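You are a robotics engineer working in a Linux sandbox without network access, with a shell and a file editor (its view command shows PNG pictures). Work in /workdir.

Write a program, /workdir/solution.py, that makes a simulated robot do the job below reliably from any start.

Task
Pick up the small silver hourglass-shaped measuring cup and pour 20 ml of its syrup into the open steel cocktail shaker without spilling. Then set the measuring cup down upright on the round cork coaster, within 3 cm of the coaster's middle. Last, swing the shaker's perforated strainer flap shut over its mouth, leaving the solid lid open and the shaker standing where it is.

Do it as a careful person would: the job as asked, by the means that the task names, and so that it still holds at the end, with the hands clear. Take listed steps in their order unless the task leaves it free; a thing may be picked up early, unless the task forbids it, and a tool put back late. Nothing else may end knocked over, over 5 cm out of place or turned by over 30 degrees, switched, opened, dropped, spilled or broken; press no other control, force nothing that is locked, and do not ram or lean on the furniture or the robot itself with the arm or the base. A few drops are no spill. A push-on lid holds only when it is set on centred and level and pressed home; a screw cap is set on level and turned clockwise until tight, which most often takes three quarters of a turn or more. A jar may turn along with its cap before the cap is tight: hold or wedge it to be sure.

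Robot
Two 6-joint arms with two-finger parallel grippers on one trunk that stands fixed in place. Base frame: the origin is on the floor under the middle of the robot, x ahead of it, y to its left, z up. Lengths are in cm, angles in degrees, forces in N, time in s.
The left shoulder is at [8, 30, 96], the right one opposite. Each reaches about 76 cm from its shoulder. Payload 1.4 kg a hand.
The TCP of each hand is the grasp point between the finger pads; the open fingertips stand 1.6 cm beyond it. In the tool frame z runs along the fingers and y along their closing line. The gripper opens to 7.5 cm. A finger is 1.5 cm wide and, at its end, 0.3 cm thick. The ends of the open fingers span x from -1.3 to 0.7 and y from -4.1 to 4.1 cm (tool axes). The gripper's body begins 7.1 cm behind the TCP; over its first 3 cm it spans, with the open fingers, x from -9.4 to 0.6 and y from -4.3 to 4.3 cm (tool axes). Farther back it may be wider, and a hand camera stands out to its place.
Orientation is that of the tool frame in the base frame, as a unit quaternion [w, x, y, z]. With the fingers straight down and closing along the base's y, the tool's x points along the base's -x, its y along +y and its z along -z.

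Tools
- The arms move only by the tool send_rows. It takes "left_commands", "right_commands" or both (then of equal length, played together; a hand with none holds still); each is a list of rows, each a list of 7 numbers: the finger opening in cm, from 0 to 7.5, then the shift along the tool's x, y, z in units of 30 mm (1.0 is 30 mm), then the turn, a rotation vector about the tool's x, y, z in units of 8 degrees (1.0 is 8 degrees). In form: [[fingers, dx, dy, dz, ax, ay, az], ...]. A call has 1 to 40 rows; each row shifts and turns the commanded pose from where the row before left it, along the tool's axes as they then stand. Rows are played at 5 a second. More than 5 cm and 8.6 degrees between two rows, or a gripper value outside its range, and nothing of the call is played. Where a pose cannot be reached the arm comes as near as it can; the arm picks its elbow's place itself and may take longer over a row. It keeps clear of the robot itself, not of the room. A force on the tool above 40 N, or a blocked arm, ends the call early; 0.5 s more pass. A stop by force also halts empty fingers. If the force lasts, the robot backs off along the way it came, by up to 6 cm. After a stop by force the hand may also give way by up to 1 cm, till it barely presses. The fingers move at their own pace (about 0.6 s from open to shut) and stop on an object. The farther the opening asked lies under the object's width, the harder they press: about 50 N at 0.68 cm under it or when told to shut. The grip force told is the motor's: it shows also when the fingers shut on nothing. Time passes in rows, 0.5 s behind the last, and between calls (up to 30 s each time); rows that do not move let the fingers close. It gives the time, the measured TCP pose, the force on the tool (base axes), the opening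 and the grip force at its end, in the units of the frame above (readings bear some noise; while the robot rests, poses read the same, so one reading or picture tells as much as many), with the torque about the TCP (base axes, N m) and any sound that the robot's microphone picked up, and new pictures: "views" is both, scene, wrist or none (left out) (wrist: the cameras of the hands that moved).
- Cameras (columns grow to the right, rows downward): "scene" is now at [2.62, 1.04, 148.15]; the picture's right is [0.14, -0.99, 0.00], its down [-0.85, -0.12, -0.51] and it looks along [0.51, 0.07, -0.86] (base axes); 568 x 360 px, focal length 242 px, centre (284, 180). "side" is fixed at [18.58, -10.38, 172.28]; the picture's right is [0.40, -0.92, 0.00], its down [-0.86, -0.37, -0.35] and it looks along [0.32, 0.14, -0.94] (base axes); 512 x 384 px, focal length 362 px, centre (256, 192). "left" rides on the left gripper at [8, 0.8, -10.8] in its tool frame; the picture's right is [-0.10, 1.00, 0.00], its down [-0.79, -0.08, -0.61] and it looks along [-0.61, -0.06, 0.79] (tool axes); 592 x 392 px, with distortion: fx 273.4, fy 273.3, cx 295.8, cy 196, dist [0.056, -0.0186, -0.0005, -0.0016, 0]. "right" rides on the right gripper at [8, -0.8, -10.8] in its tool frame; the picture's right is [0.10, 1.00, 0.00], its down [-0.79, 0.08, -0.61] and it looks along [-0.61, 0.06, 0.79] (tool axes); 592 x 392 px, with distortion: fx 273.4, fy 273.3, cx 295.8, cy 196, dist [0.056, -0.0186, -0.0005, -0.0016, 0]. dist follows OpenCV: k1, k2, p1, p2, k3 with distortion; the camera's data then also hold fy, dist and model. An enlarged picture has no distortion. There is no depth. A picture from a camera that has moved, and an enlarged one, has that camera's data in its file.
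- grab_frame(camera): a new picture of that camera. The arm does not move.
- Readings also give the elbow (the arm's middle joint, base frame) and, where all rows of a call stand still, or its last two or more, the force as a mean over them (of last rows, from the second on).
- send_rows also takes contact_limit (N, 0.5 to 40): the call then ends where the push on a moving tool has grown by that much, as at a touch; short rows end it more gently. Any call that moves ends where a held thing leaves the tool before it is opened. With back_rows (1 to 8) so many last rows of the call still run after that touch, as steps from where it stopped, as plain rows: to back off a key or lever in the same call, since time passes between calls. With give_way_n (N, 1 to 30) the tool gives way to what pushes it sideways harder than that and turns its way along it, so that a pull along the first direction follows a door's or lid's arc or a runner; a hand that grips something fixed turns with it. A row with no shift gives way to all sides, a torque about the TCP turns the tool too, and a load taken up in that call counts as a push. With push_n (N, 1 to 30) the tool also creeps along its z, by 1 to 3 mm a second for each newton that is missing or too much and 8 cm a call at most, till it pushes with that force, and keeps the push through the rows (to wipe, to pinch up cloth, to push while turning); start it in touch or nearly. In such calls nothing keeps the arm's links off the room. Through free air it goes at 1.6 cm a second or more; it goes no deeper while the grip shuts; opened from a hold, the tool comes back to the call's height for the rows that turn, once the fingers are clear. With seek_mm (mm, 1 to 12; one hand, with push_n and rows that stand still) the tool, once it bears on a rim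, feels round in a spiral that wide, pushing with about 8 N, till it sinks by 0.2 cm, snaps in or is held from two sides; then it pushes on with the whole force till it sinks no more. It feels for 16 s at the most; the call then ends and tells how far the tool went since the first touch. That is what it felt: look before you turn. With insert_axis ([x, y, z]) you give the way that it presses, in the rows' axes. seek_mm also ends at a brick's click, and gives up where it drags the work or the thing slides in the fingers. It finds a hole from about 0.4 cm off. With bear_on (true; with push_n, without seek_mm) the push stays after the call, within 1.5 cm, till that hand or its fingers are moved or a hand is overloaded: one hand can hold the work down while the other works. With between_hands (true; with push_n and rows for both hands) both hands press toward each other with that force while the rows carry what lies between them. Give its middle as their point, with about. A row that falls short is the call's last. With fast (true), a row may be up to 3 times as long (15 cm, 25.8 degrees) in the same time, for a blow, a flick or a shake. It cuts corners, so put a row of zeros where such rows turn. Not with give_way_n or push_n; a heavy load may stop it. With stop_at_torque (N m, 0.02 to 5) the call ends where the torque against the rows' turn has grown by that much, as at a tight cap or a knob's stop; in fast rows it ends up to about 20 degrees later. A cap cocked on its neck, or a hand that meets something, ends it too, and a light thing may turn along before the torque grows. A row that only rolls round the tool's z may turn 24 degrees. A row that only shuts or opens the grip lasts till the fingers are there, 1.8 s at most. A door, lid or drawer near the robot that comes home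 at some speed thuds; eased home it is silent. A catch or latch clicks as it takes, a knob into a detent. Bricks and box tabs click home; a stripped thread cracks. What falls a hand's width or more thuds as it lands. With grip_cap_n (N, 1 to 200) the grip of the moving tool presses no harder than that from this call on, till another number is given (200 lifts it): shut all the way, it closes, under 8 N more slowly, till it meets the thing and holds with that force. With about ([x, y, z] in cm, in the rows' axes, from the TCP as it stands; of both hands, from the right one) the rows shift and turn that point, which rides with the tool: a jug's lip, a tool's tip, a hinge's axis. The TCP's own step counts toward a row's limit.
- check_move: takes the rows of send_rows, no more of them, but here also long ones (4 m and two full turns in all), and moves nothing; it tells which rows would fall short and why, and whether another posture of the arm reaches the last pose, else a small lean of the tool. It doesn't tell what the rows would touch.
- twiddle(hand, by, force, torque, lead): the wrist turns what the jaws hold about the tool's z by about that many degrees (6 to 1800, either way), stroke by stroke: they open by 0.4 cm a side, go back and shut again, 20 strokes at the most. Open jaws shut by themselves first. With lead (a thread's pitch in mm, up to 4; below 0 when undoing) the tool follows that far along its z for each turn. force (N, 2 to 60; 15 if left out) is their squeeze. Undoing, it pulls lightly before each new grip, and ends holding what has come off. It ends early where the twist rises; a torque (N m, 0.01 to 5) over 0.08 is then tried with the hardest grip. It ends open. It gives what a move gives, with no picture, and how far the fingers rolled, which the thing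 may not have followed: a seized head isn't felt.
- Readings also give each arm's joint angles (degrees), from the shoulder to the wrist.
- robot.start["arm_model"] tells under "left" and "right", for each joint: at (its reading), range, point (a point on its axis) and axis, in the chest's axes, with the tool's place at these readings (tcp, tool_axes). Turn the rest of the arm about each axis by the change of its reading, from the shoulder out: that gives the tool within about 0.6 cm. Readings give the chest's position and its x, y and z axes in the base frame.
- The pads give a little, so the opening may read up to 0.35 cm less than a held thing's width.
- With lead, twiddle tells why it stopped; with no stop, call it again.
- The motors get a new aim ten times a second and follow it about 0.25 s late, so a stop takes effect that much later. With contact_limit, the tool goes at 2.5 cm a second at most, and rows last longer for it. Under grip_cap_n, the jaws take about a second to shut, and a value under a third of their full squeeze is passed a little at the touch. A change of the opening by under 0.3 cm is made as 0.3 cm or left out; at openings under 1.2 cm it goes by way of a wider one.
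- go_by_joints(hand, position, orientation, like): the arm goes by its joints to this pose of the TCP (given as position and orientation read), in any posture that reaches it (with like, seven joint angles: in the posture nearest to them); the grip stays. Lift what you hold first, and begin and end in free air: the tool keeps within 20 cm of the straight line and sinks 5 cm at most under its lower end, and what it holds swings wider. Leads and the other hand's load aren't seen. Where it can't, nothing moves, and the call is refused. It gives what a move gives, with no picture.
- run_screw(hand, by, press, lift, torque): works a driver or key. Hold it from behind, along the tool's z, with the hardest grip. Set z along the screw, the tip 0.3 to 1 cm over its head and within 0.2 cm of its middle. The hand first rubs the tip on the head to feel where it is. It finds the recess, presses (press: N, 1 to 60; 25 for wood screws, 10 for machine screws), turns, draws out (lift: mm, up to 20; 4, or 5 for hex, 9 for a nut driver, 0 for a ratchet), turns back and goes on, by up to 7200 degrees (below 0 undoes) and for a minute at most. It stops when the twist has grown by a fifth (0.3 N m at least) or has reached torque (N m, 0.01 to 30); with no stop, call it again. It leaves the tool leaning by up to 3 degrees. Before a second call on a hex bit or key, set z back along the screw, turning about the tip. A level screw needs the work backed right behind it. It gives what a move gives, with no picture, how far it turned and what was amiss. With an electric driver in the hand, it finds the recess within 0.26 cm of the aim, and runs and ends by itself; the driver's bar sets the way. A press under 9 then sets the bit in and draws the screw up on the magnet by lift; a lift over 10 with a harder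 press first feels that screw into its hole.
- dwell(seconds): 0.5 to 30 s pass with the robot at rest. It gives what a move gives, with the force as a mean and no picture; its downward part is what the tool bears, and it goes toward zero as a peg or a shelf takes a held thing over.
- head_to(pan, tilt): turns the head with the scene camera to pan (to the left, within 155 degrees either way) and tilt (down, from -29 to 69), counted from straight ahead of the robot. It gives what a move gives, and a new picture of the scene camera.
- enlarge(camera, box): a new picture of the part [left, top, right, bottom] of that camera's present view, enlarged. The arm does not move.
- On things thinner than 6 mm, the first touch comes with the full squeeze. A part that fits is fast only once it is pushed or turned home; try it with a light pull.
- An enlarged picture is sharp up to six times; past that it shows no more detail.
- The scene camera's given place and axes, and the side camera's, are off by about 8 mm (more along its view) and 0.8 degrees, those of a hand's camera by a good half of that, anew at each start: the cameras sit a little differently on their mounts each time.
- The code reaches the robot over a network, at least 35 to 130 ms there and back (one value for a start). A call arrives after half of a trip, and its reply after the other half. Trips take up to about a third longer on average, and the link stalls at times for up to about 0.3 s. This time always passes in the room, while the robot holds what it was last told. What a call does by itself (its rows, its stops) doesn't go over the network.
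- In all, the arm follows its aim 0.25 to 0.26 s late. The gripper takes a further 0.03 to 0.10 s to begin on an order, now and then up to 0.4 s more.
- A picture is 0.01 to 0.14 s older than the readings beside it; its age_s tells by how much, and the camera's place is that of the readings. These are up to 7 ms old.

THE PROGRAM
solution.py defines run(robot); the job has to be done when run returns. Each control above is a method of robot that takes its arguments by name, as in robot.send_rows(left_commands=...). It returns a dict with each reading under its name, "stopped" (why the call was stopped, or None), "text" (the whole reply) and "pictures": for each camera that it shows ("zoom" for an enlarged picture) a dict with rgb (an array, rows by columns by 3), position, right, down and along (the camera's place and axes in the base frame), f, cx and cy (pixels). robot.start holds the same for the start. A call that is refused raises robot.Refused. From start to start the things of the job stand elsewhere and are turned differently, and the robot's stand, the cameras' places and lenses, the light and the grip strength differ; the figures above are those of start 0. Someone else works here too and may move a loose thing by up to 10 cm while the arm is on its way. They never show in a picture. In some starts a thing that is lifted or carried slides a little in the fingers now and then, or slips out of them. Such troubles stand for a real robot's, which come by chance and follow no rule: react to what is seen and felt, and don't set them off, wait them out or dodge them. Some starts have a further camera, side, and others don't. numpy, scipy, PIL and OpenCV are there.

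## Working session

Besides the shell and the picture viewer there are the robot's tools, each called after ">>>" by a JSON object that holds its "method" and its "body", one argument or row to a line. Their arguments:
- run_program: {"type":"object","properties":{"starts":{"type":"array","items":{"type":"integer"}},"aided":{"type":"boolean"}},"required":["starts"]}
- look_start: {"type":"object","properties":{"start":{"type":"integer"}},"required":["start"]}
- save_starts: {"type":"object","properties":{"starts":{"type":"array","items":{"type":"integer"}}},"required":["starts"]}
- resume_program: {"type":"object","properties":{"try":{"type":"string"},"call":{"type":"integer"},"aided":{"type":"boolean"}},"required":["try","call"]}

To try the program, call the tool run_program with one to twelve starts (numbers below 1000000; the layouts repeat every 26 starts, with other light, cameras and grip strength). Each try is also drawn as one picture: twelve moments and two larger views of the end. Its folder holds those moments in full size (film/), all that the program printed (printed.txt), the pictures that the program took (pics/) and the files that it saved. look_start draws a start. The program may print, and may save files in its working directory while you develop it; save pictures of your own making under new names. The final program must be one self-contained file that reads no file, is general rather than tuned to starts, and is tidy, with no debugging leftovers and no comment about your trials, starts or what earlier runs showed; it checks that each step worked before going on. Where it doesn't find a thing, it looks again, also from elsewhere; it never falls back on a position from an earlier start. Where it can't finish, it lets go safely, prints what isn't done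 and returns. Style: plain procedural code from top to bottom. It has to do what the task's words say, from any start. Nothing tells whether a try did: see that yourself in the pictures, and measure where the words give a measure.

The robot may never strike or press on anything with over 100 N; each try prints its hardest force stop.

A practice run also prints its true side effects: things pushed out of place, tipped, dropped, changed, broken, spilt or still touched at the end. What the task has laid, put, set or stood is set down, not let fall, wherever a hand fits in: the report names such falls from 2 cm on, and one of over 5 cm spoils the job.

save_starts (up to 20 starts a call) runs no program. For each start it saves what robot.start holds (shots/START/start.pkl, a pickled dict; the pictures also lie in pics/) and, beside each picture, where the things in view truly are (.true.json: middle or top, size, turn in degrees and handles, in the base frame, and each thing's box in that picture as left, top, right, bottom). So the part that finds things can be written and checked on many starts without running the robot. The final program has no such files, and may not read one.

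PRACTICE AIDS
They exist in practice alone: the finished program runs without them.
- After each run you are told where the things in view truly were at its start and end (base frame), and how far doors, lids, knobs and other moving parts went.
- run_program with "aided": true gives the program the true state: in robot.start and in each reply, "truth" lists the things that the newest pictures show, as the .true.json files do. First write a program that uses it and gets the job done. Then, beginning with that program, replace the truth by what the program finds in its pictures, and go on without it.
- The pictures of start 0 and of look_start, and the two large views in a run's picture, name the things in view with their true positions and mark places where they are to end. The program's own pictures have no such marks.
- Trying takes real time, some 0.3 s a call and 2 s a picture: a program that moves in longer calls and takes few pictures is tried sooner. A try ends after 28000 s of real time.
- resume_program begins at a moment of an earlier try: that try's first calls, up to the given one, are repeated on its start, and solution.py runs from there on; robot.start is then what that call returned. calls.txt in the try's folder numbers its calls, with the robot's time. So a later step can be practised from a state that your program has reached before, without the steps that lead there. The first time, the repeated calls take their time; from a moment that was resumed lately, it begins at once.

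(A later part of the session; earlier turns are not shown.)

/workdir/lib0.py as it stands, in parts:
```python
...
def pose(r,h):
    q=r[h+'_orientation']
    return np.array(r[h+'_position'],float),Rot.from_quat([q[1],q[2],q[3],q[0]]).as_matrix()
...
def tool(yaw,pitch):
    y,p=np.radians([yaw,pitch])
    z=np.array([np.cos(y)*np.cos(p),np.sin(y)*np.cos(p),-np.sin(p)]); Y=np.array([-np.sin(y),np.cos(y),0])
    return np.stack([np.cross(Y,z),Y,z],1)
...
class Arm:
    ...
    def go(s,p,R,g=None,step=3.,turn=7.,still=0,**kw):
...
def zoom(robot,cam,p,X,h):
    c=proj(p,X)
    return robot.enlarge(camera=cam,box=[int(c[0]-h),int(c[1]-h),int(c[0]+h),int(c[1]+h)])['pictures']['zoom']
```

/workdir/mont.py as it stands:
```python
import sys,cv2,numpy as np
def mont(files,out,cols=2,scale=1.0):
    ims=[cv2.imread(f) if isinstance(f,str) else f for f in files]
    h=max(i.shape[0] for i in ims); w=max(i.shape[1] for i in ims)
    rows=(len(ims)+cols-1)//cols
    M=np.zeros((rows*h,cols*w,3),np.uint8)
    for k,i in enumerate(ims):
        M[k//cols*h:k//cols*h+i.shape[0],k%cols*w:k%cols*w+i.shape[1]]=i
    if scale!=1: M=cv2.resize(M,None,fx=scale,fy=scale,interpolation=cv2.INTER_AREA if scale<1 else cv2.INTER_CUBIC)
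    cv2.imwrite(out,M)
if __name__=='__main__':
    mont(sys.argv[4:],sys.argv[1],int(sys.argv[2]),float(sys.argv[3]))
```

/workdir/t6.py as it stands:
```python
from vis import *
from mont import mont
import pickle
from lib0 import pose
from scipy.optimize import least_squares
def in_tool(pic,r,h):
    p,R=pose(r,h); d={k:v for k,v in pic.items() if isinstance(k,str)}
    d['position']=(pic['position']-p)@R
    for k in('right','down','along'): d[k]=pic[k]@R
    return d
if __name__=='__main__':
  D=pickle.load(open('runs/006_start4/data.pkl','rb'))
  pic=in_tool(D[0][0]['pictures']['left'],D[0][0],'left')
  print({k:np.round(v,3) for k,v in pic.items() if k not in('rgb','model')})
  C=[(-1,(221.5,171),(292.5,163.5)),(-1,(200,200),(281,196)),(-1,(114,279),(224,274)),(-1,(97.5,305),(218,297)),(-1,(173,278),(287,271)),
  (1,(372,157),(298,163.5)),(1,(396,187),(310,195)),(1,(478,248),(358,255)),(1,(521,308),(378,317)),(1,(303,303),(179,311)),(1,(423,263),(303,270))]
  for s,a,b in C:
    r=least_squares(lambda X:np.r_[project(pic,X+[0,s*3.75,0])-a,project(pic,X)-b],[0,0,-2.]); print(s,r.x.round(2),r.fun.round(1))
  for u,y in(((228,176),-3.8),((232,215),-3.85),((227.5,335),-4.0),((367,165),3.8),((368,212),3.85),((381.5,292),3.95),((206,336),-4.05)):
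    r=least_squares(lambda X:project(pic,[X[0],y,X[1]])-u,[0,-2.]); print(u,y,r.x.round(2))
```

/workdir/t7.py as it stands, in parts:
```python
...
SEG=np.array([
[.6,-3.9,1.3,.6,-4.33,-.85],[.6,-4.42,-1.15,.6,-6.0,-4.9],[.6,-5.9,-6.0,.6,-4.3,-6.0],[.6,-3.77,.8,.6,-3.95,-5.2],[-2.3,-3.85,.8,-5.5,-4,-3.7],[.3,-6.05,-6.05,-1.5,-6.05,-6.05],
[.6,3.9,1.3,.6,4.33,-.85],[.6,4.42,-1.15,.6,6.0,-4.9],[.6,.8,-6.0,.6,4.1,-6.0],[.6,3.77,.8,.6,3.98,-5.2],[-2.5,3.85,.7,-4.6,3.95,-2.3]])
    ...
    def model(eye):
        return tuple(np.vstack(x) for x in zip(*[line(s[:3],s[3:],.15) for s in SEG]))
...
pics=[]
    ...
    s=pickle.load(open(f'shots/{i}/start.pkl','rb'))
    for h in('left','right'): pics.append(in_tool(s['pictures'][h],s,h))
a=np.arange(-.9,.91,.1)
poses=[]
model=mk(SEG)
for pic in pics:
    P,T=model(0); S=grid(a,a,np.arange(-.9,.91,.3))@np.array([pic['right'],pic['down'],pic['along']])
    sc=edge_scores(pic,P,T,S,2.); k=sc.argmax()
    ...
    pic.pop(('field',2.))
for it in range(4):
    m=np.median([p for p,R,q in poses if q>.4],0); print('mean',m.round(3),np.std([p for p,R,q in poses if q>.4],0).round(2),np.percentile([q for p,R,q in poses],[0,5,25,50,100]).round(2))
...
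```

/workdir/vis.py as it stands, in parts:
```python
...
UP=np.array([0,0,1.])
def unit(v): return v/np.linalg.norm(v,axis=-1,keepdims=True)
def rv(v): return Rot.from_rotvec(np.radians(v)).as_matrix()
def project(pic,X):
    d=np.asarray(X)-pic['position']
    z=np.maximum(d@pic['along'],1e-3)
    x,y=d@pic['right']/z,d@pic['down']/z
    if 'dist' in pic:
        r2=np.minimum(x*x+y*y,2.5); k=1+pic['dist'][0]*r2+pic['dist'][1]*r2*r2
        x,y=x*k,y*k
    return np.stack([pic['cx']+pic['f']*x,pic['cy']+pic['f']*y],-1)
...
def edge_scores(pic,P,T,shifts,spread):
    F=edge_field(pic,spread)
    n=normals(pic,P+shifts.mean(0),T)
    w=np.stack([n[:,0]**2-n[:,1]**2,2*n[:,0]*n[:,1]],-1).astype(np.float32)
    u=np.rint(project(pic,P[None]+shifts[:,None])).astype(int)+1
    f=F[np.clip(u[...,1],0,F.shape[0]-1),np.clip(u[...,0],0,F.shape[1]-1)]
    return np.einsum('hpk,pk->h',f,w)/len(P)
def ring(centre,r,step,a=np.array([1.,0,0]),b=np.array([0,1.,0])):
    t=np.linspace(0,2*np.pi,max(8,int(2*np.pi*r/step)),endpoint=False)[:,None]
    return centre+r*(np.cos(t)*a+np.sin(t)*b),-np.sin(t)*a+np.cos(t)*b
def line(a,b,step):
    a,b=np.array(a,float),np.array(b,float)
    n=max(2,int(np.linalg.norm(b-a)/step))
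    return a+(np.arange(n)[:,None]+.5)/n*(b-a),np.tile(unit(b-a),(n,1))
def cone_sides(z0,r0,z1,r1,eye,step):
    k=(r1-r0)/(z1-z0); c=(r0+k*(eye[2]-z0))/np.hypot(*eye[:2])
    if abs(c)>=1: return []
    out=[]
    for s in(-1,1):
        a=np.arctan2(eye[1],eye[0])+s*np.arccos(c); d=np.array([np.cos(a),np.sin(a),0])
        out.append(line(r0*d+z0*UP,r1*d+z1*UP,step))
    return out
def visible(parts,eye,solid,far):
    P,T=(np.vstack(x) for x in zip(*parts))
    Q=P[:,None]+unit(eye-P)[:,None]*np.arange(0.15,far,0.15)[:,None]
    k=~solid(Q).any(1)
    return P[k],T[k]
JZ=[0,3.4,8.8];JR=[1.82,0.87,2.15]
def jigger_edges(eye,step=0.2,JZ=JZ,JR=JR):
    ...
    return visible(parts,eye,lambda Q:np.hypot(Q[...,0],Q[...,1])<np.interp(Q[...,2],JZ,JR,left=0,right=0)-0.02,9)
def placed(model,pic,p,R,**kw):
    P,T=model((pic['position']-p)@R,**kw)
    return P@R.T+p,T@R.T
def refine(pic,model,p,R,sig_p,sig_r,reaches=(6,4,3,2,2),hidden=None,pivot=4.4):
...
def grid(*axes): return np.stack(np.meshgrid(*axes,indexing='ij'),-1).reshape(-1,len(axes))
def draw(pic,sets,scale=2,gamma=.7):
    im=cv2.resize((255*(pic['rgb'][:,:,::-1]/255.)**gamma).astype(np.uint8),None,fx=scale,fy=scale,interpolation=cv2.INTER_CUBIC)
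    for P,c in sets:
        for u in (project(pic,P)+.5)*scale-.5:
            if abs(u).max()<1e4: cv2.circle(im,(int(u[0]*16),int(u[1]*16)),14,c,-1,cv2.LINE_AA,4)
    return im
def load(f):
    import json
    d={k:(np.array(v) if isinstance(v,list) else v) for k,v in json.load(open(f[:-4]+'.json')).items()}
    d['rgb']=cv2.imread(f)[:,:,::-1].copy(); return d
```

View /workdir/v/a.png

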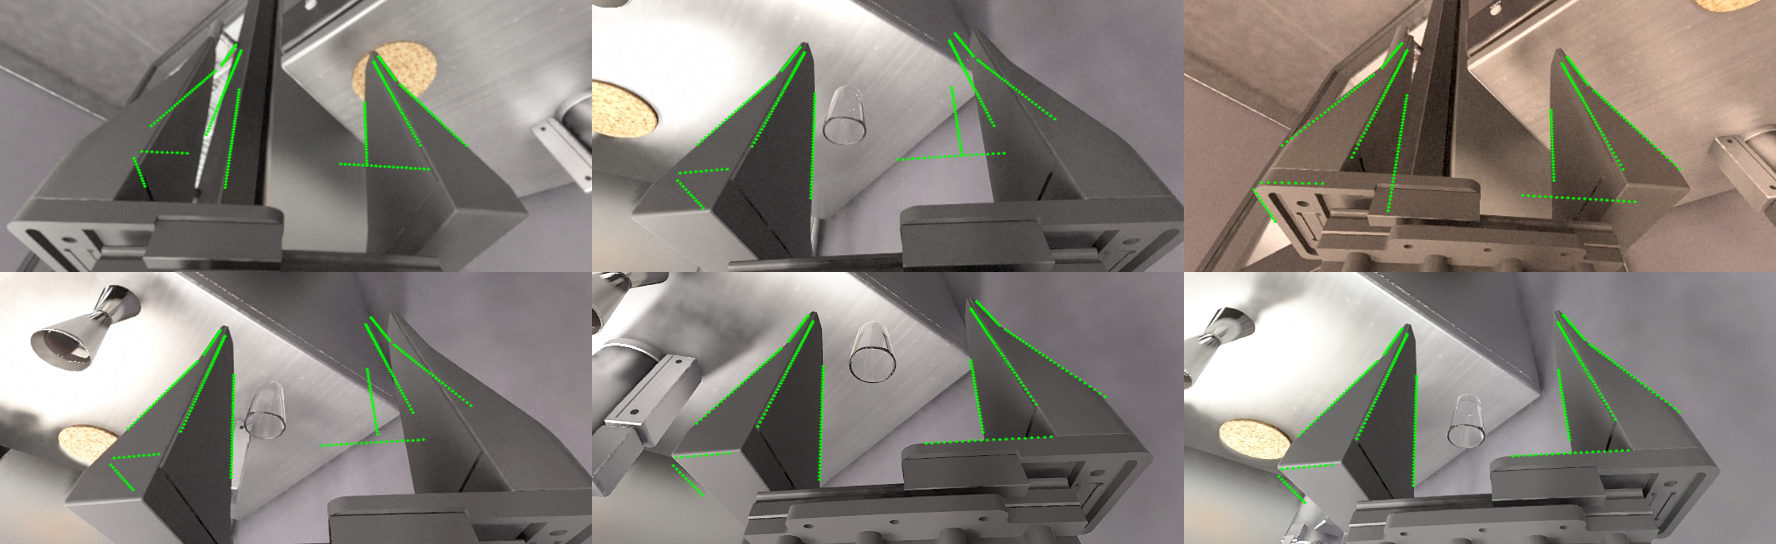

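```bash
cd /workdir; cat >> vis.py <<'E'
def best_few(scores,places,apart,n):
    out=[]; scores=scores.copy()
    for _ in range(n):
        k=scores.argmax(); out.append(k)
        scores[np.linalg.norm(places-places[k],axis=1)<apart]=-9
    return out
def locate(pic,model,p,R,across,deep,sig_r,size=9.,tries=6,**kw):
    c=p+R[:,2]*kw.get('pivot',4.4)
    ray=unit(c-pic['position']); dist=np.linalg.norm(c-pic['position']); px=dist/pic['f']
    a=unit(np.cross(pic['down'],ray)); basis=np.array([a,np.cross(ray,a),ray])
    P,T=placed(model,pic,p,R)
    if kw.get('hidden'): k=~kw['hidden'](P); P,T=P[k],T[k]
    span=lambda r,s:np.arange(-int(r/s),int(r/s)+1)*s
    G=grid(span(across,3*px),span(across,3*px),span(deep,7*px*dist/size))
    S=G@basis
    sc=np.concatenate([edge_scores(pic,P[::2],T[::2],s,2.5) for s in np.array_split(S,len(S)//4000+1)])
    fits=[refine(pic,model,p+S[k],R,[1,1,1],sig_r,**kw) for k in best_few(sc,G*[1,1,size/dist/2],7*px,tries)]
    return max(fits,key=lambda f:f[2])
E
python3 - <<'E'
s=open('/workdir/t7.py').read()
s=s.replace("for h in('left','right'): pics.append(in_tool(s['pictures'][h],s,h))","""for h in('left','right'):
        q=in_tool(s['pictures'][h],s,h)
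        if h=='right':
            for k in('position','right','down','along'): q[k]=q[k]*[1,-1,1]
        pics.append(q)""")
i=s.index("    P,T=model(0); S=grid"); j=s.index("for it in range(4)")
s=s[:i]+"    poses.append(locate(pic,model,np.zeros(3),np.eye(3),1.3,1.8,[.3]*3,size=20,pivot=-2))\n    pic.pop(('field',2.5))\n"+s[j:]
s=s.replace("[.3,-6.05,-6.05,-1.5,-6.05,-6.05]","[.3,-6.0,-6.05,-1.5,-6.0,-6.05],[-.2,-3,-6.6,-.2,-.3,-6.6],[.6,.3,-6.7,.6,.3,-7.2]").replace("[.4]*3","[1]*3")
open('/workdir/t7.py','w').write(s)
E
time python3 t7.py
```

```text
mean [ 0.279  0.09  -0.533] [0.43 0.3  0.5 ] [0.48 0.52 0.57 0.62 0.76]
mean [-0.018 -0.006 -0.   ] [0.43 0.29 0.51] [0.56 0.67 0.72 0.78 0.92]
mean [-0.007  0.003  0.003] [0.43 0.29 0.51] [0.57 0.69 0.74 0.82 0.95]
mean [-0.004  0.001  0.003] [0.43 0.29 0.51] [0.57 0.69 0.76 0.82 0.95]
0 1199 0.19
1 1181 0.18
2 1200 0.35
3 814 0.27
4 1120 0.27
5 833 0.31
6 1100 0.26
7 994 0.74
8 869 0.3
9 980 0.19
10 1126 0.26
11 1071 0.21
12 1068 0.27
[0.56 0.7  0.76 0.83 0.95]
[[0.84, -3.88, 0.78, 0.82, -4.28, -1.37], [0.85, -4.35, -1.67, 0.86, -5.91, -5.42], [0.93, -5.79, -6.37, 0.91, -4.19, -6.35], [0.75, -3.57, 0.27, 0.84, -3.9, -5.72], [-1.99, -3.78, 0.23, -5.23, -3.84, -4.24], [0.56, -5.92, -6.41, -1.24, -5.93, -6.4], [0.11, -2.9, -7.17, 0.1, -0.2, -7.15], [0.61, 0.32, -7.22, 0.67, 0.34, -7.72], [0.85, 4.04, 0.78, 0.81, 4.47, -1.37], [0.83, 4.56, -1.65, 0.8, 6.13, -5.4], [0.81, 0.87, -6.51, 0.81, 4.16, -6.49], [0.77, 3.73, 0.27, 0.84, 4.08, -5.72], [-2.19, 3.92, 0.12, -4.31, 4.0, -2.86]]
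real	0m21.602s
user	0m18.829s
sys	0m2.524s
```

View /workdir/v/a.png

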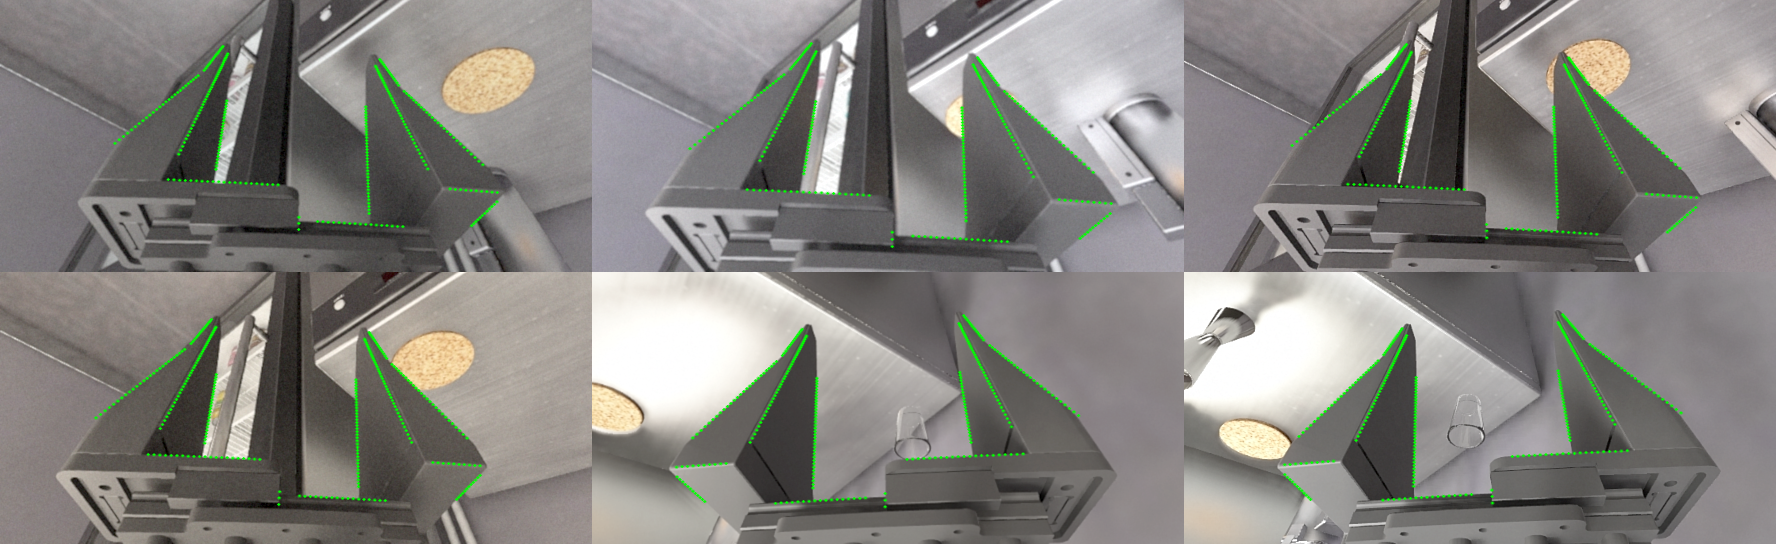

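```bash
cd /workdir; cat >> vis.py <<'E'
FINGER_EDGES=np.array([[0.84,-3.97,0.78,0.82,-4.37,-1.37],[0.85,-4.44,-1.67,0.86,-6.0,-5.42],[0.93,-5.88,-6.37,0.91,-4.28,-6.35],[0.75,-3.66,0.27,0.84,-3.99,-5.72],[-1.99,-3.87,0.23,-5.23,-3.93,-4.24],[0.56,-6.01,-6.41,-1.24,-6.02,-6.4],[0.11,-2.99,-7.17,0.1,-0.29,-7.15],[0.85,3.95,0.78,0.81,4.38,-1.37],[0.83,4.47,-1.65,0.8,6.04,-5.4],[0.81,0.78,-6.51,0.81,4.07,-6.49],[0.77,3.64,0.27,0.84,3.99,-5.72],[-2.19,3.83,0.12,-4.31,3.91,-2.86]])
def moved(pic,p,R):
    d={k:v for k,v in pic.items()}
    d['position']=R@pic['position']+p
    for k in('right','down','along'): d[k]=R@pic[k]
    return d
def mount(pic,p,R,side):
    pic=moved(pic,-R.T@p,R.T)
    E=tuple(np.vstack(x)*[1,side,1] for x in zip(*[line(s[:3],s[3:],.15) for s in FINGER_EDGES]))
    return locate(pic,lambda eye:E,np.zeros(3),np.eye(3),1.4,2.0,[.3]*3,size=20,pivot=-2)
E
cat > exp_common.py <<'E'
def truth(r,name):
    for t in r.get('truth',[]):
        if t['name']==name: return t
def wrist(A,X,half):
    c=project(A.pic0,(X-A.mp())@A.mR())
    z=A.robot.enlarge(camera=A.h,box=[int(c[0]-half*1.5),int(c[1]-half),int(c[0]+half*1.5),int(c[1]+half)])
    A.last=z
    z=z['pictures']['zoom']
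    p,R=pose(A.r,A.h)
    z=moved(z,-R.T@p,R.T); z=moved(z,-A.m[1].T@A.m[0],A.m[1].T)
    return moved(z,p,R)
def setup(robot,h):
    A=Arm(robot,h); A.mp=lambda:pose(A.r,h)[0]; A.mR=lambda:pose(A.r,h)[1]
    A.m=mount(robot.start['pictures'][h],A.p,A.R,1 if h=='left' else -1); print('mount',A.m[0].round(2),A.m[2])
    A.pic0=moved(robot.start['pictures'][h],-A.R.T@A.p,A.R.T)
    return A
def see_jigger(A,p,R,across=2.2,deep=2.2):
    z=wrist(A,p+4.4*R[:,2],135)
    p2,R2,q=locate(z,jigger_edges,p,R,across,deep,[3,3,.01])
    A.n=getattr(A,'n',0)+1
    cv2.imwrite(f'fit{A.n:02d}.png',draw(z,[(placed(jigger_edges,z,p2,R2)[0],(0,255,0))],1))
    print('  jig',p2.round(2),np.degrees(R2[:2,2]).round(1),round(q,2),'in tool',((p2-A.mp())@A.mR()).round(2),(R2[:,2]@A.mR()).round(3))
    return p2,R2
def align(a):
    v=np.cross(UP,a); return Rot.from_rotvec(v/max(np.linalg.norm(v),1e-9)*np.arccos(np.clip(a[2],-1,1))).as_matrix()
def grasp(A,J,yaw,th,h,fw,force=15):
    R=tool(yaw,th); d=tool(yaw,0)[:,2]
    p,Q=J,np.eye(3)
    A.go(J-7*d+[0,0,h+5],R,g=7.5)
    A.go(J-7*d+[0,0,h+2.5],R,still=1)
    for back,up in((0,0.5),(0,0)):
        p,Q=see_jigger(A,p,Q)
        Q=align(Q[:,2])
        A.go(p+Q@((fw-back)*d+[0,0,h+up])+(A.p-A.mp())*(up==0),Q@R,step=1.5,still=1)
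    p,Q=see_jigger(A,p,Q,.6,.8)
    r=A.go(A.p,A.R,g=0,still=6,grip_cap_n=force)
    p,Q=see_jigger(A,p,Q,.6,.8); print(truth(A.last,'jigger'))
    return p,Q
E
cat lib0.py vis.py exp_common.py > solution.py; cat >> solution.py <<'E'
def run(robot):
    A=setup(robot,'left')
    J=np.array(truth(robot.start,'jigger')['centre'])-[0,0,4.4]
    yaw=np.degrees(np.arctan2(J[1]-30,J[0]-6)); d=tool(yaw,0)[:,2]
    A.go(J-8*d+[0,0,18],tool(yaw,50))
    for th,h,fw in((30,4.6,0),(30,4.6,-.8),(35,3.4,-.6),(25,6.1,-.5)):
        print('---',th,h,fw)
        grasp(A,J,yaw,th,h,fw)
        A.go(A.p,A.R,g=7.5,still=4)
        r=A.go(A.p-7*d+[0,0,3],A.R,views='wrist'); t=truth(r,'jigger'); print(t)
        J=np.array(t['centre'])-[0,0,4.4]
E
```

```text
(no output)
```

>>> {"method": "run_program", "body": {
  "starts": [4],
  "aided": true
}}

```text
start 4: the program crashed; ended at 43 s after 37 calls; force stops 0; side effects: none; picture: runs/007_start4/film.png
truly, at the start (base frame, cm): jigger middle [46.3, 3.0, 76.4], turned -164.0 degrees; left cocktail shaker middle [65.3, 7.3, 79.9], turned -169.0 degrees; coaster middle [56.1, -9.6, 72.3], turned -107.0 degrees; left cocktail shaker strainer middle [61.9, 5.1, 92.5], turned to 102.0 degrees (shut 0.0, open 104.0); shot glass middle [50.6, 27.6, 75.0], turned 45.0 degrees; glasswasher start button middle [47.4, -26.2, 64.1], slid to -0.0 (shut 0.0, open 0.2); glasswasher program dial middle [28.3, -8.4, 64.7], turned to 0.0 degrees (shut 0.0, open 240.0); left cocktail shaker lid middle [70.0, 6.0, 91.9], turned to 102.1 degrees (shut 0.0, open 104.0)
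truly, at the end (base frame, cm): jigger middle [46.3, 3.0, 76.4], turned -164.0 degrees; left cocktail shaker middle [65.3, 7.3, 79.9], turned -169.0 degrees; coaster middle [56.1, -9.6, 72.3], turned -107.0 degrees; left cocktail shaker strainer middle [61.9, 5.1, 92.5], turned to 102.0 degrees (shut 0.0, open 104.0); shot glass middle [50.6, 27.6, 75.0], turned 45.0 degrees; glasswasher program dial middle [28.3, -8.4, 64.7], turned to 0.0 degrees (shut 0.0, open 240.0); glasswasher start button middle [47.4, -26.2, 64.1], slid to -0.0 (shut 0.0, open 0.2); left cocktail shaker lid middle [70.0, 6.0, 91.9], turned to 102.1 degrees (shut 0.0, open 104.0); glasswasher door middle [38.0, -11.5, 40.2], turned to -0.0 degrees (shut 0.0, open 88.0)
truly, parts that move: left cocktail shaker strainer turns from 0 (shut) to 104 (open) degrees: 102 at the start, 102 to 102 on the way, 102 at the end; glasswasher start button slides from 0 (shut) to 2 (open) mm: -0 at the start, -0 to -0 on the way, -0 at the end; glasswasher program dial turns from 0 (shut) to 240 (open) degrees: 0 at the start, 0 to 0 on the way, 0 at the end; left cocktail shaker lid turns from 0 (shut) to 104 (open) degrees: 102.1 at the start, 102.1 to 102.1 on the way, 102.1 at the end; glasswasher door turns from 0 (shut) to 88 (open) degrees: -0 at the start, -0 to -0 on the way, -0 at the end
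0.2 -0.5] 0.66 in tool [-0.5  -0.5   8.63] [-0.823 -0.011 -0.568]
go [45.7  2.7 77.4] err [-0.02 -0.01  0.4 ] [-0.5 -0.4 -0. ] q [34.9, 37.8, 0.0, 125.8, -39.1, 91.0, 0.3] F [-2.8, 1.9, 2.0] w 7.52 0.0 None
  jig [46.43  1.76 73.48] [-0.8 -0.9] 0.67 in tool [ 2.9  -0.33  3.4 ] [-0.823 -0.014 -0.568]
go [45.9  2.  76.5] err [-0.11  0.19  0.18] [-0.3  0.3 -0. ] q [35.5, 40.5, 0.0, 124.4, -40.0, 91.8, 0.3] F [-1.5, 2.1, 1.8] w 7.52 0.0 None
  jig [46.47  1.56 73.66] [-0.2 -0.4] 0.62 in tool [ 1.93 -0.21  2.49] [-0.821  0.006 -0.571]
go [45.9  2.  76.5] err [-0.    0.09  0.24] [-0.4  0.  -0. ] q [35.6, 40.5, 0.0, 124.1, -39.9, 92.0, 0.3] F [-0.3, 1.6, 2.1] w 3.84 15.7 None
  jig [45.99  2.   73.15] [-0.2 -0.3] 0.58 in tool [ 2.85 -0.11  2.15] [-0.822  0.007 -0.569]
{'name': 'jigger', 'centre': [46.4, 3.1, 76.4], 'size': [4.4, 4.2, 8.8], 'yaw': -164.0, 'tilt': 0, 'foot_top_z': [72.0, 80.8]}
go [45.9  2.  76.5] err [-0.    0.09  0.24] [-0.4  0.  -0. ] q [35.6, 40.5, 0.0, 124.1, -39.9, 92.0, 0.3] F [-1.6, 1.1, 1.4] w 7.52 0.0 None
go [40.1  5.9 79.5] err [ 0.03  0.08 -0.35] [0.1 0.6 0. ] q [35.9, 27.1, 0.0, 141.7, -43.4, 92.2, 0.5] F [3.2, -0.3, -3.1] w 7.52 0.0 None
{'name': 'jigger', 'centre': [46.3, 3.0, 76.4], 'size': [4.4, 4.2, 8.8], 'yaw': -164.0, 'tilt': 0, 'foot_top_z': [72.0, 80.8]}
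--- 25 6.1 -0.5
go [40.5  6.9 83.1] err [-0.15 -0.06 -0.34] [0.4 0.6 0. ] q [34.1, 22.3, 0.0, 148.9, -55.5, 90.2, 0.2] F [4.6, -2.5, -5.3] w 7.52 0.1 None
go [40.5  6.9 80.6] err [0.01 0.01 0.2 ] [-0.   0.   0.1] q [33.8, 28.6, 0.0, 149.2, -62.8, 90.2, 0.2] F [-1.6, 0.3, 2.2] w 7.52 0.0 None
Traceback (most recent call last):
  File "solution.py", line 220, in run
    grasp(A,J,yaw,th,h,fw)
    ~~~~~^^^^^^^^^^^^^^^^^
  File "solution.py", line 206, in grasp
    p,Q=see_jigger(A,p,Q)
        ~~~~~~~~~~^^^^^^^
  File "solution.py", line 192, in see_jigger
    z=wrist(A,p+4.4*R[:,2],135)
  File "solution.py", line 180, in wrist
    z=A.robot.enlarge(camera=A.h,box=[int(c[0]-half*1.5),int(c[1]-half),int(c[0]+half*1.5),int(c[1]+half)])
Refused: -25 is not a number from 0 to 392
```

```bash
cd /workdir; grep -v "^go" runs/007_start4/printed.txt | head -24| cut -c1-150; grep "w [0-6]\." runs/007_start4/printed.txt; ls runs/007_start4; python3 mont.py v/a.png 3 1 runs/007_start4/fit0{3,4,8}.png runs/007_start4/fit1{1,2}.png runs/007_start4/fit01.png
```

```text
mount [-0.19  0.04  0.34] 0.8658869336793906
--- 30 4.6 0
  jig [45.97  2.38 73.62] [-0.7 -1. ] 0.67 in tool [ 1.6  -0.62  8.97] [-0.866 -0.023 -0.5  ]
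  jig [46.35  1.8  73.52] [-1.5 -0.6] 0.7 in tool [ 4.6  -0.29  3.27] [-0.866 -0.007 -0.501]
  jig [46.27  1.81 73.58] [-2.4  0. ] 0.71 in tool [ 3.71 -0.11  2.25] [-0.857 -0.004 -0.515]
  jig [45.89  2.06 73.3 ] [-2.7  0.9] 0.73 in tool [ 4.23 -0.11  1.91] [-0.853  0.007 -0.523]
{'name': 'jigger', 'centre': [46.3, 3.0, 76.4], 'size': [4.4, 4.2, 8.8], 'yaw': -164.0, 'tilt': 0, 'foot_top_z': [72.0, 80.8]}
{'name': 'jigger', 'centre': [46.3, 3.0, 76.4], 'size': [4.4, 4.2, 8.8], 'yaw': -164.0, 'tilt': 0, 'foot_top_z': [72.0, 80.8]}
--- 30 4.6 -0.8
  jig [46.15  2.35 73.58] [-0.2 -0.4] 0.63 in tool [ 1.53 -0.54  9.09] [-0.869 -0.008 -0.495]
  jig [46.39  1.78 73.53] [-0.9 -0.9] 0.66 in tool [ 4.28 -0.4   3.89] [-0.87  -0.018 -0.492]
  jig [46.39  1.74 73.65] [-1.5 -0.3] 0.64 in tool [2.85 0.02 3.07] [-0.854 -0.001 -0.521]
  jig [45.82  2.04 73.34] [-1.6  0.7] 0.74 in tool [ 3.81 -0.09  2.53] [-0.855  0.011 -0.519]
{'name': 'jigger', 'centre': [46.3, 3.0, 76.4], 'size': [4.4, 4.2, 8.8], 'yaw': -164.0, 'tilt': 0, 'foot_top_z': [72.0, 80.8]}
{'name': 'jigger', 'centre': [46.3, 3.0, 76.4], 'size': [4.4, 4.2, 8.8], 'yaw': -164.0, 'tilt': 0, 'foot_top_z': [72.0, 80.8]}
--- 35 3.4 -0.6
  jig [46.16  2.36 73.5 ] [-0.2 -0.5] 0.66 in tool [-0.5  -0.5   8.63] [-0.823 -0.011 -0.568]
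  jig [46.43  1.76 73.48] [-0.8 -0.9] 0.67 in tool [ 2.9  -0.33  3.4 ] [-0.823 -0.014 -0.568]
  jig [46.47  1.56 73.66] [-0.2 -0.4] 0.62 in tool [ 1.93 -0.21  2.49] [-0.821  0.006 -0.571]
  jig [45.99  2.   73.15] [-0.2 -0.3] 0.58 in tool [ 2.85 -0.11  2.15] [-0.822  0.007 -0.569]
{'name': 'jigger', 'centre': [46.4, 3.1, 76.4], 'size': [4.4, 4.2, 8.8], 'yaw': -164.0, 'tilt': 0, 'foot_top_z': [72.0, 80.8]}
{'name': 'jigger', 'centre': [46.3, 3.0, 76.4], 'size': [4.4, 4.2, 8.8], 'yaw': -164.0, 'tilt': 0, 'foot_top_z': [72.0, 80.8]}
--- 25 6.1 -0.5
Traceback (most recent call last):
go [46.2  1.7 77.7] err [0.02 0.14 0.22] [-0.4 -0.2  0. ] q [35.8, 40.6, 0.0, 127.4, -49.1, 92.4, 0.0] F [-0.5, 2.2, 2.0] w 3.96 12.9 None
go [45.6  2.1 77.6] err [-0.03  0.14  0.27] [-0.4 -0.   0.1] q [35.9, 39.5, 0.0, 128.8, -48.7, 92.3, 0.1] F [-0.7, 0.6, 1.5] w 4.0 14.4 None
go [45.9  2.  76.5] err [-0.    0.09  0.24] [-0.4  0.  -0. ] q [35.6, 40.5, 0.0, 124.1, -39.9, 92.0, 0.3] F [-0.3, 1.6, 2.1] w 3.84 15.7 None
calls.txt
film
film.png
fit01.png
fit02.png
fit03.png
fit04.png
fit05.png
fit06.png
fit07.png
fit08.png
fit09.png
fit10.png
fit11.png
fit12.png
pics
printed.txt
solution.py
```

View /workdir/v/a.png

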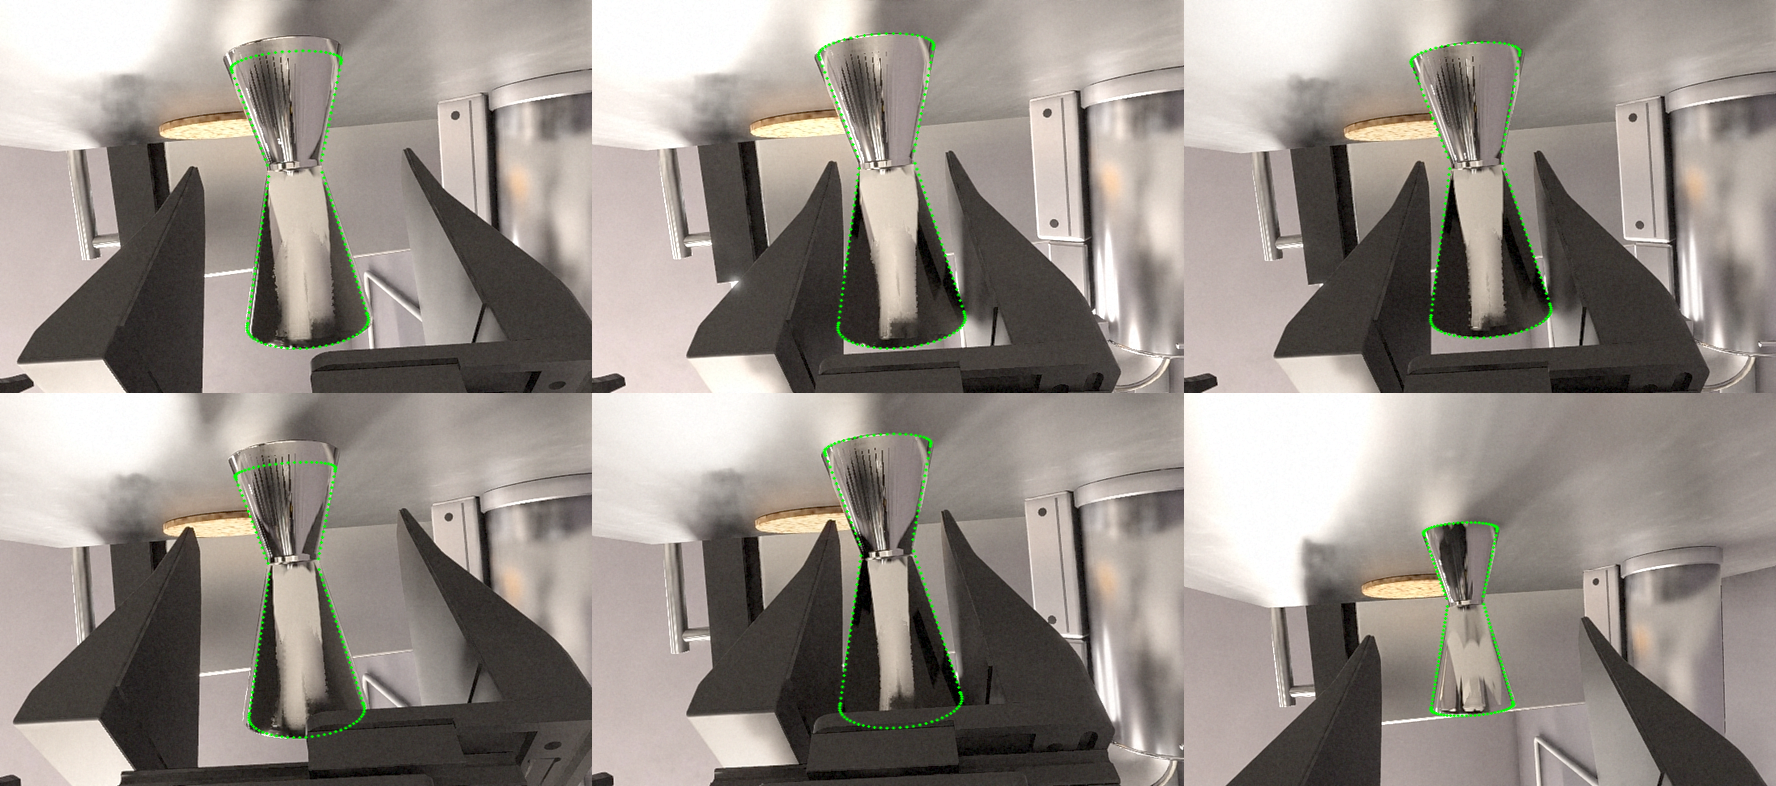

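```bash
cd /workdir
python3 - <<'E'
s=open('/workdir/vis.py').read()
i=s.index("JZ=[0,3.4,8.8]"); j=s.index("def placed")
s=s[:i]+'''JZ=[0,3.35,3.55,8.8];JR=[1.86,0.885,0.885,2.17]
def jigger_edges(eye):
    parts=[ring(JZ[i]*UP,JR[i],s) for i,s in enumerate((.1,.2,.2,.1))]
    parts+=cone_sides(JZ[0],JR[0],JZ[1],JR[1],eye,.25)+cone_sides(JZ[2],JR[2],JZ[3],JR[3],eye,.3)
    return visible(parts,eye,lambda Q:np.hypot(Q[...,0],Q[...,1])<np.interp(Q[...,2],JZ,JR,left=0,right=0)-0.01,9)
'''+s[j:]
open('/workdir/vis.py','w').write(s)
E
cat > t8.py <<'E'
from vis import *
from mont import mont
import glob,time
ims=[]
for f in sorted(glob.glob('runs/007_start4/pics/*zoom.png')):
    pic=load(f); t=time.time()
    p2,R2,q=locate(pic,jigger_edges,np.array([46.3,3,72.]),np.eye(3),2.6,2.2,[3,3,.01])
    print(p2.round(2),np.degrees(R2[:2,2]).round(1),round(q,2),round(time.time()-t,2))
    ims.append(draw(pic,[(placed(jigger_edges,pic,p2,R2)[0][::2],(0,255,0))],1)[:,196:396])
mont(ims,'v/a.png',6,1.4)
E
python3 t8.py
```

```text
[46.23  2.35 73.66] [-0.7 -0.7] 0.63 0.19
[46.2   1.84 73.31] [-0.5  0.4] 0.64 0.44
[46.06  1.89 73.3 ] [-0.4  0.3] 0.66 0.44
[46.07  1.87 73.29] [-0.8  0.6] 0.71 0.45
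[46.45  2.1  73.61] [-1.2 -0.6] 0.55 0.15
[46.21  1.86 73.3 ] [0.4 0.2] 0.58 0.34
[46.03  1.91 73.3 ] [0.7 0.3] 0.66 0.33
[46.19  1.84 73.33] [-1.4  0.6] 0.72 0.39
[46.28  2.23 73.52] [-0.1 -0.9] 0.63 0.22
[46.18  1.89 73.18] [0.9 0.3] 0.6 0.39
[46.1   1.86 73.19] [-0.5  0.4] 0.54 0.37
[46.05  1.95 73.22] [-0.6  0.5] 0.5 0.47
```

View /workdir/v/a.png

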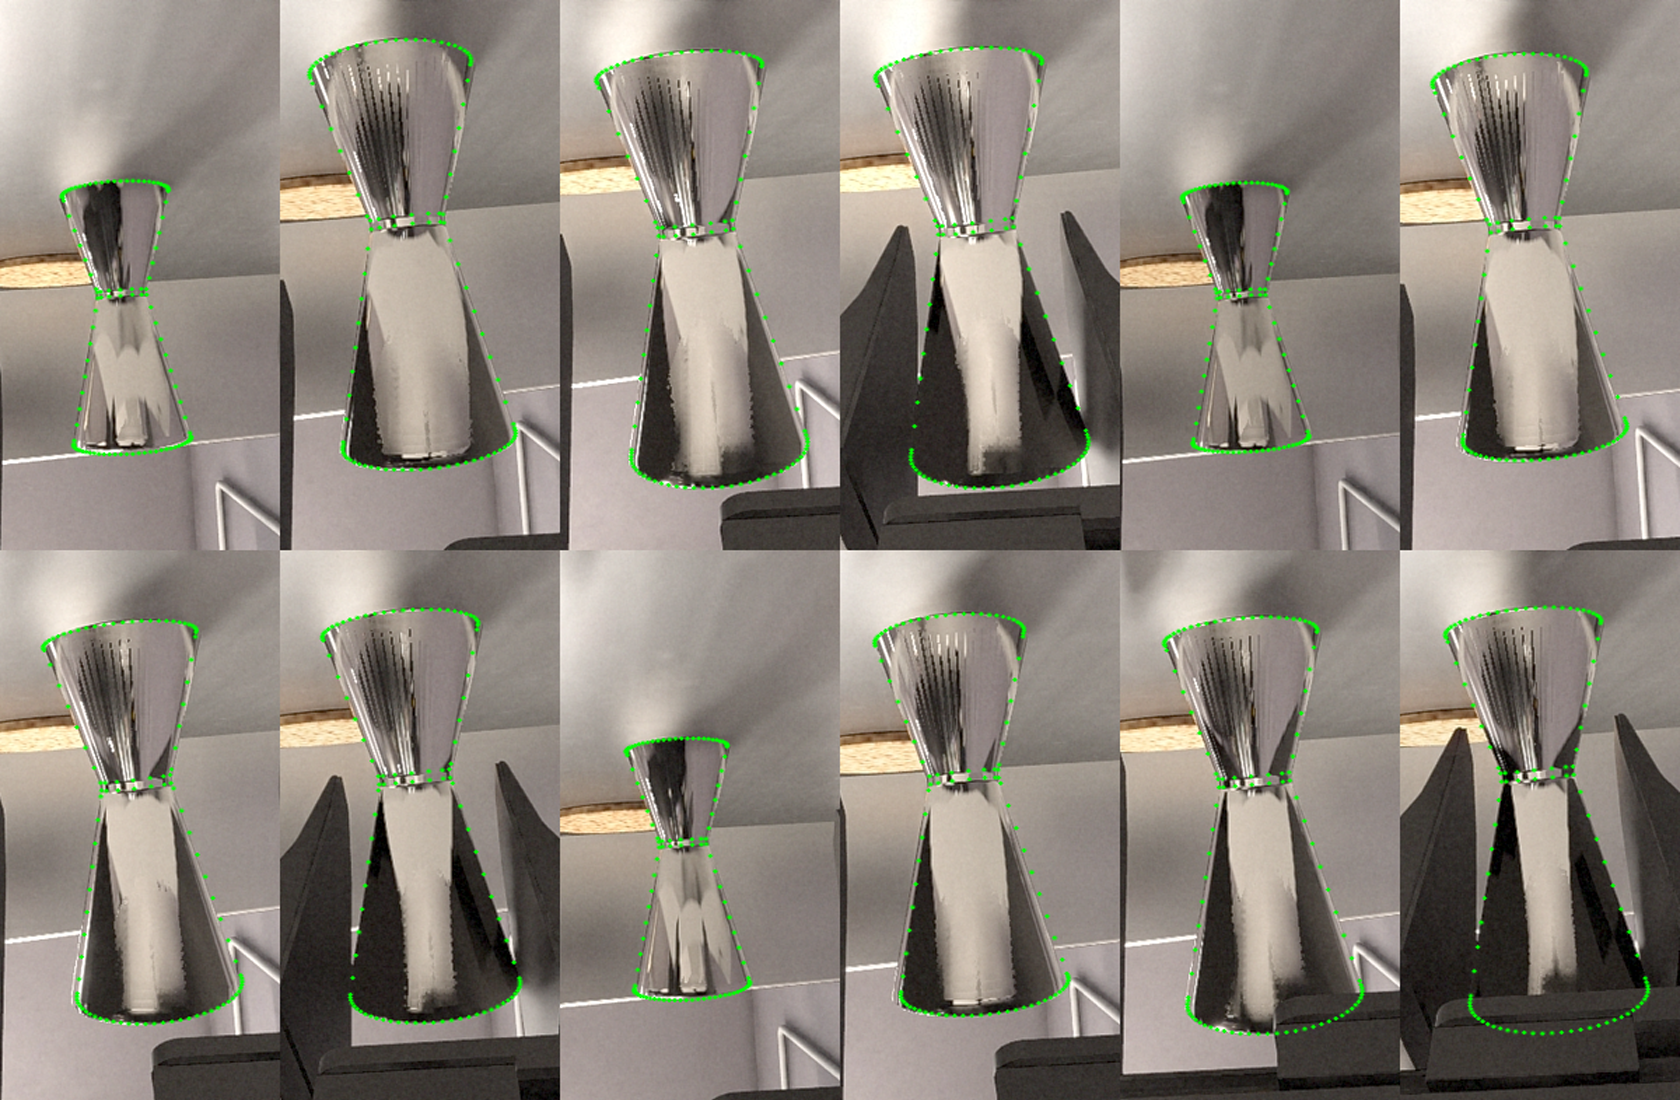

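```bash
cd /workdir; python3 - <<'E'
s=open('exp_common.py').read()
s=s.replace("    z=A.robot.enlarge(","    c=np.clip(c,[half*1.5,half],[592-half*1.5,392-half])\n    z=A.robot.enlarge(")
s+='''
def dirn(a): return np.array([np.cos(np.radians(a)),np.sin(np.radians(a)),0])
def pour_frame(L,al,psi,beta):
    F=rv(al*dirn(psi+90))@rv([0,0,psi-beta])
    return L-F@(2.17*dirn(beta)+8.8*UP),F
def hand_for(p,F,pj,Fj):
    R=F@Fj.T; return p-R@pj,R
def inhand(A,p,Q):
    a=Q[:,2]@A.mR(); y=np.array([0,1.,0]); f=unit(np.cross(y,a))
    return (p-A.mp())@A.mR(),np.stack([f,np.cross(a,f),a],1)
def shaker(r):
    t=truth(r,'left cocktail shaker'); return np.array(t['centre'])*[1,1,0]-1.55*dirn(t['yaw']+90)+87.8*UP,t['yaw']+40
def zoom(robot,cam,p,X,h):
    c=np.clip(project(p,X),h,np.array(p['rgb'].shape[1::-1])-h)
    return robot.enlarge(camera=cam,box=[int(c[0]-h),int(c[1]-h),int(c[0]+h),int(c[1]+h)])
'''
open('exp_common.py','w').write(s)
E
cat lib0.py vis.py exp_common.py > solution.py; cat >> solution.py <<'E'
def run(robot):
    A=setup(robot,'left')
    J=np.array(truth(robot.start,'jigger')['centre'])-[0,0,4.4]
    S,sig=shaker(robot.start)
    hp=robot.head_to(pan=5,tilt=52)['pictures']['scene']; sp=robot.start['pictures']['side']
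    zoom(robot,'scene',hp,J+6*UP,30); zoom(robot,'side',sp,J+6*UP,32)
    yaw=np.degrees(np.arctan2(J[1]-30,J[0]-6)); d=tool(yaw,0)[:,2]
    A.go(J-8*d+[0,0,18],tool(yaw,50))
    p,Q=grasp(A,J,yaw,30,4.6,-.3,force=30)
    pj,Fj=inhand(A,p,Q)
    A.go(A.p+[0,0,20],A.R,step=1.5,still=2)
    see_jigger(A,A.mp()+A.mR()@pj,A.mR()@Fj,.6,.8); print(truth(A.last,'jigger'))
    psi,beta=-90,-65
    L=S-1.0*dirn(psi)+11*UP; off=np.zeros(3)
    for al in (0,10,10,20,25,30,35,40,45,50,55,60):
        p,F=pour_frame(L,al,psi,beta)
        hp_,hR=hand_for(p+off,F,pj,Fj)
        r=A.go(hp_,hR,step=1.5,turn=1.5)
        z=zoom(robot,'scene',hp,S+6*UP,40); t=truth(z,'jigger')
        if al>=20: 
            zoom(robot,'side',sp,S+6*UP,60); z=robot.dwell(seconds=3); print(z.get('sound'), z['text'][-100:] if al==40 else '')
        if t:
            e=np.array(t['centre'])-(p+4.4*F[:,2]); print(al,'tilt read',np.degrees(np.arccos((A.mR()@Fj)[2,2])).round(1),t['tilt'],e.round(2))
            if al<=10: off-=e
    see_jigger(A,A.mp()+A.mR()@pj,A.mR()@Fj,.6,.8)
    p,F=pour_frame(L,0,psi,beta)
    A.go(*hand_for(p+off,F,pj,Fj),turn=4)
    pickle.dump((A.p,A.R,pj,Fj,A.m),open('state.pkl','wb'))
    A.go(*hand_for(J+20*UP+off,rv([0,0,yaw]),pj,Fj))
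    A.go(*hand_for(J+off+1*UP,rv([0,0,yaw]),pj,Fj))
    for i in range(3):
        r=A.go(A.p-.5*UP,A.R,still=2,views='wrist');print(truth(r,'jigger'))
    A.go(A.p,A.R,g=7.5,still=4)
    A.go(A.p-8*d+3*UP,A.R); A.go([30,30,95],tool(0,70))
    zoom(robot,'scene',hp,J+6*UP,30); zoom(robot,'side',sp,J+6*UP,32); zoom(robot,'side',sp,S-4*UP,40)
E
```

```text
(no output)
```

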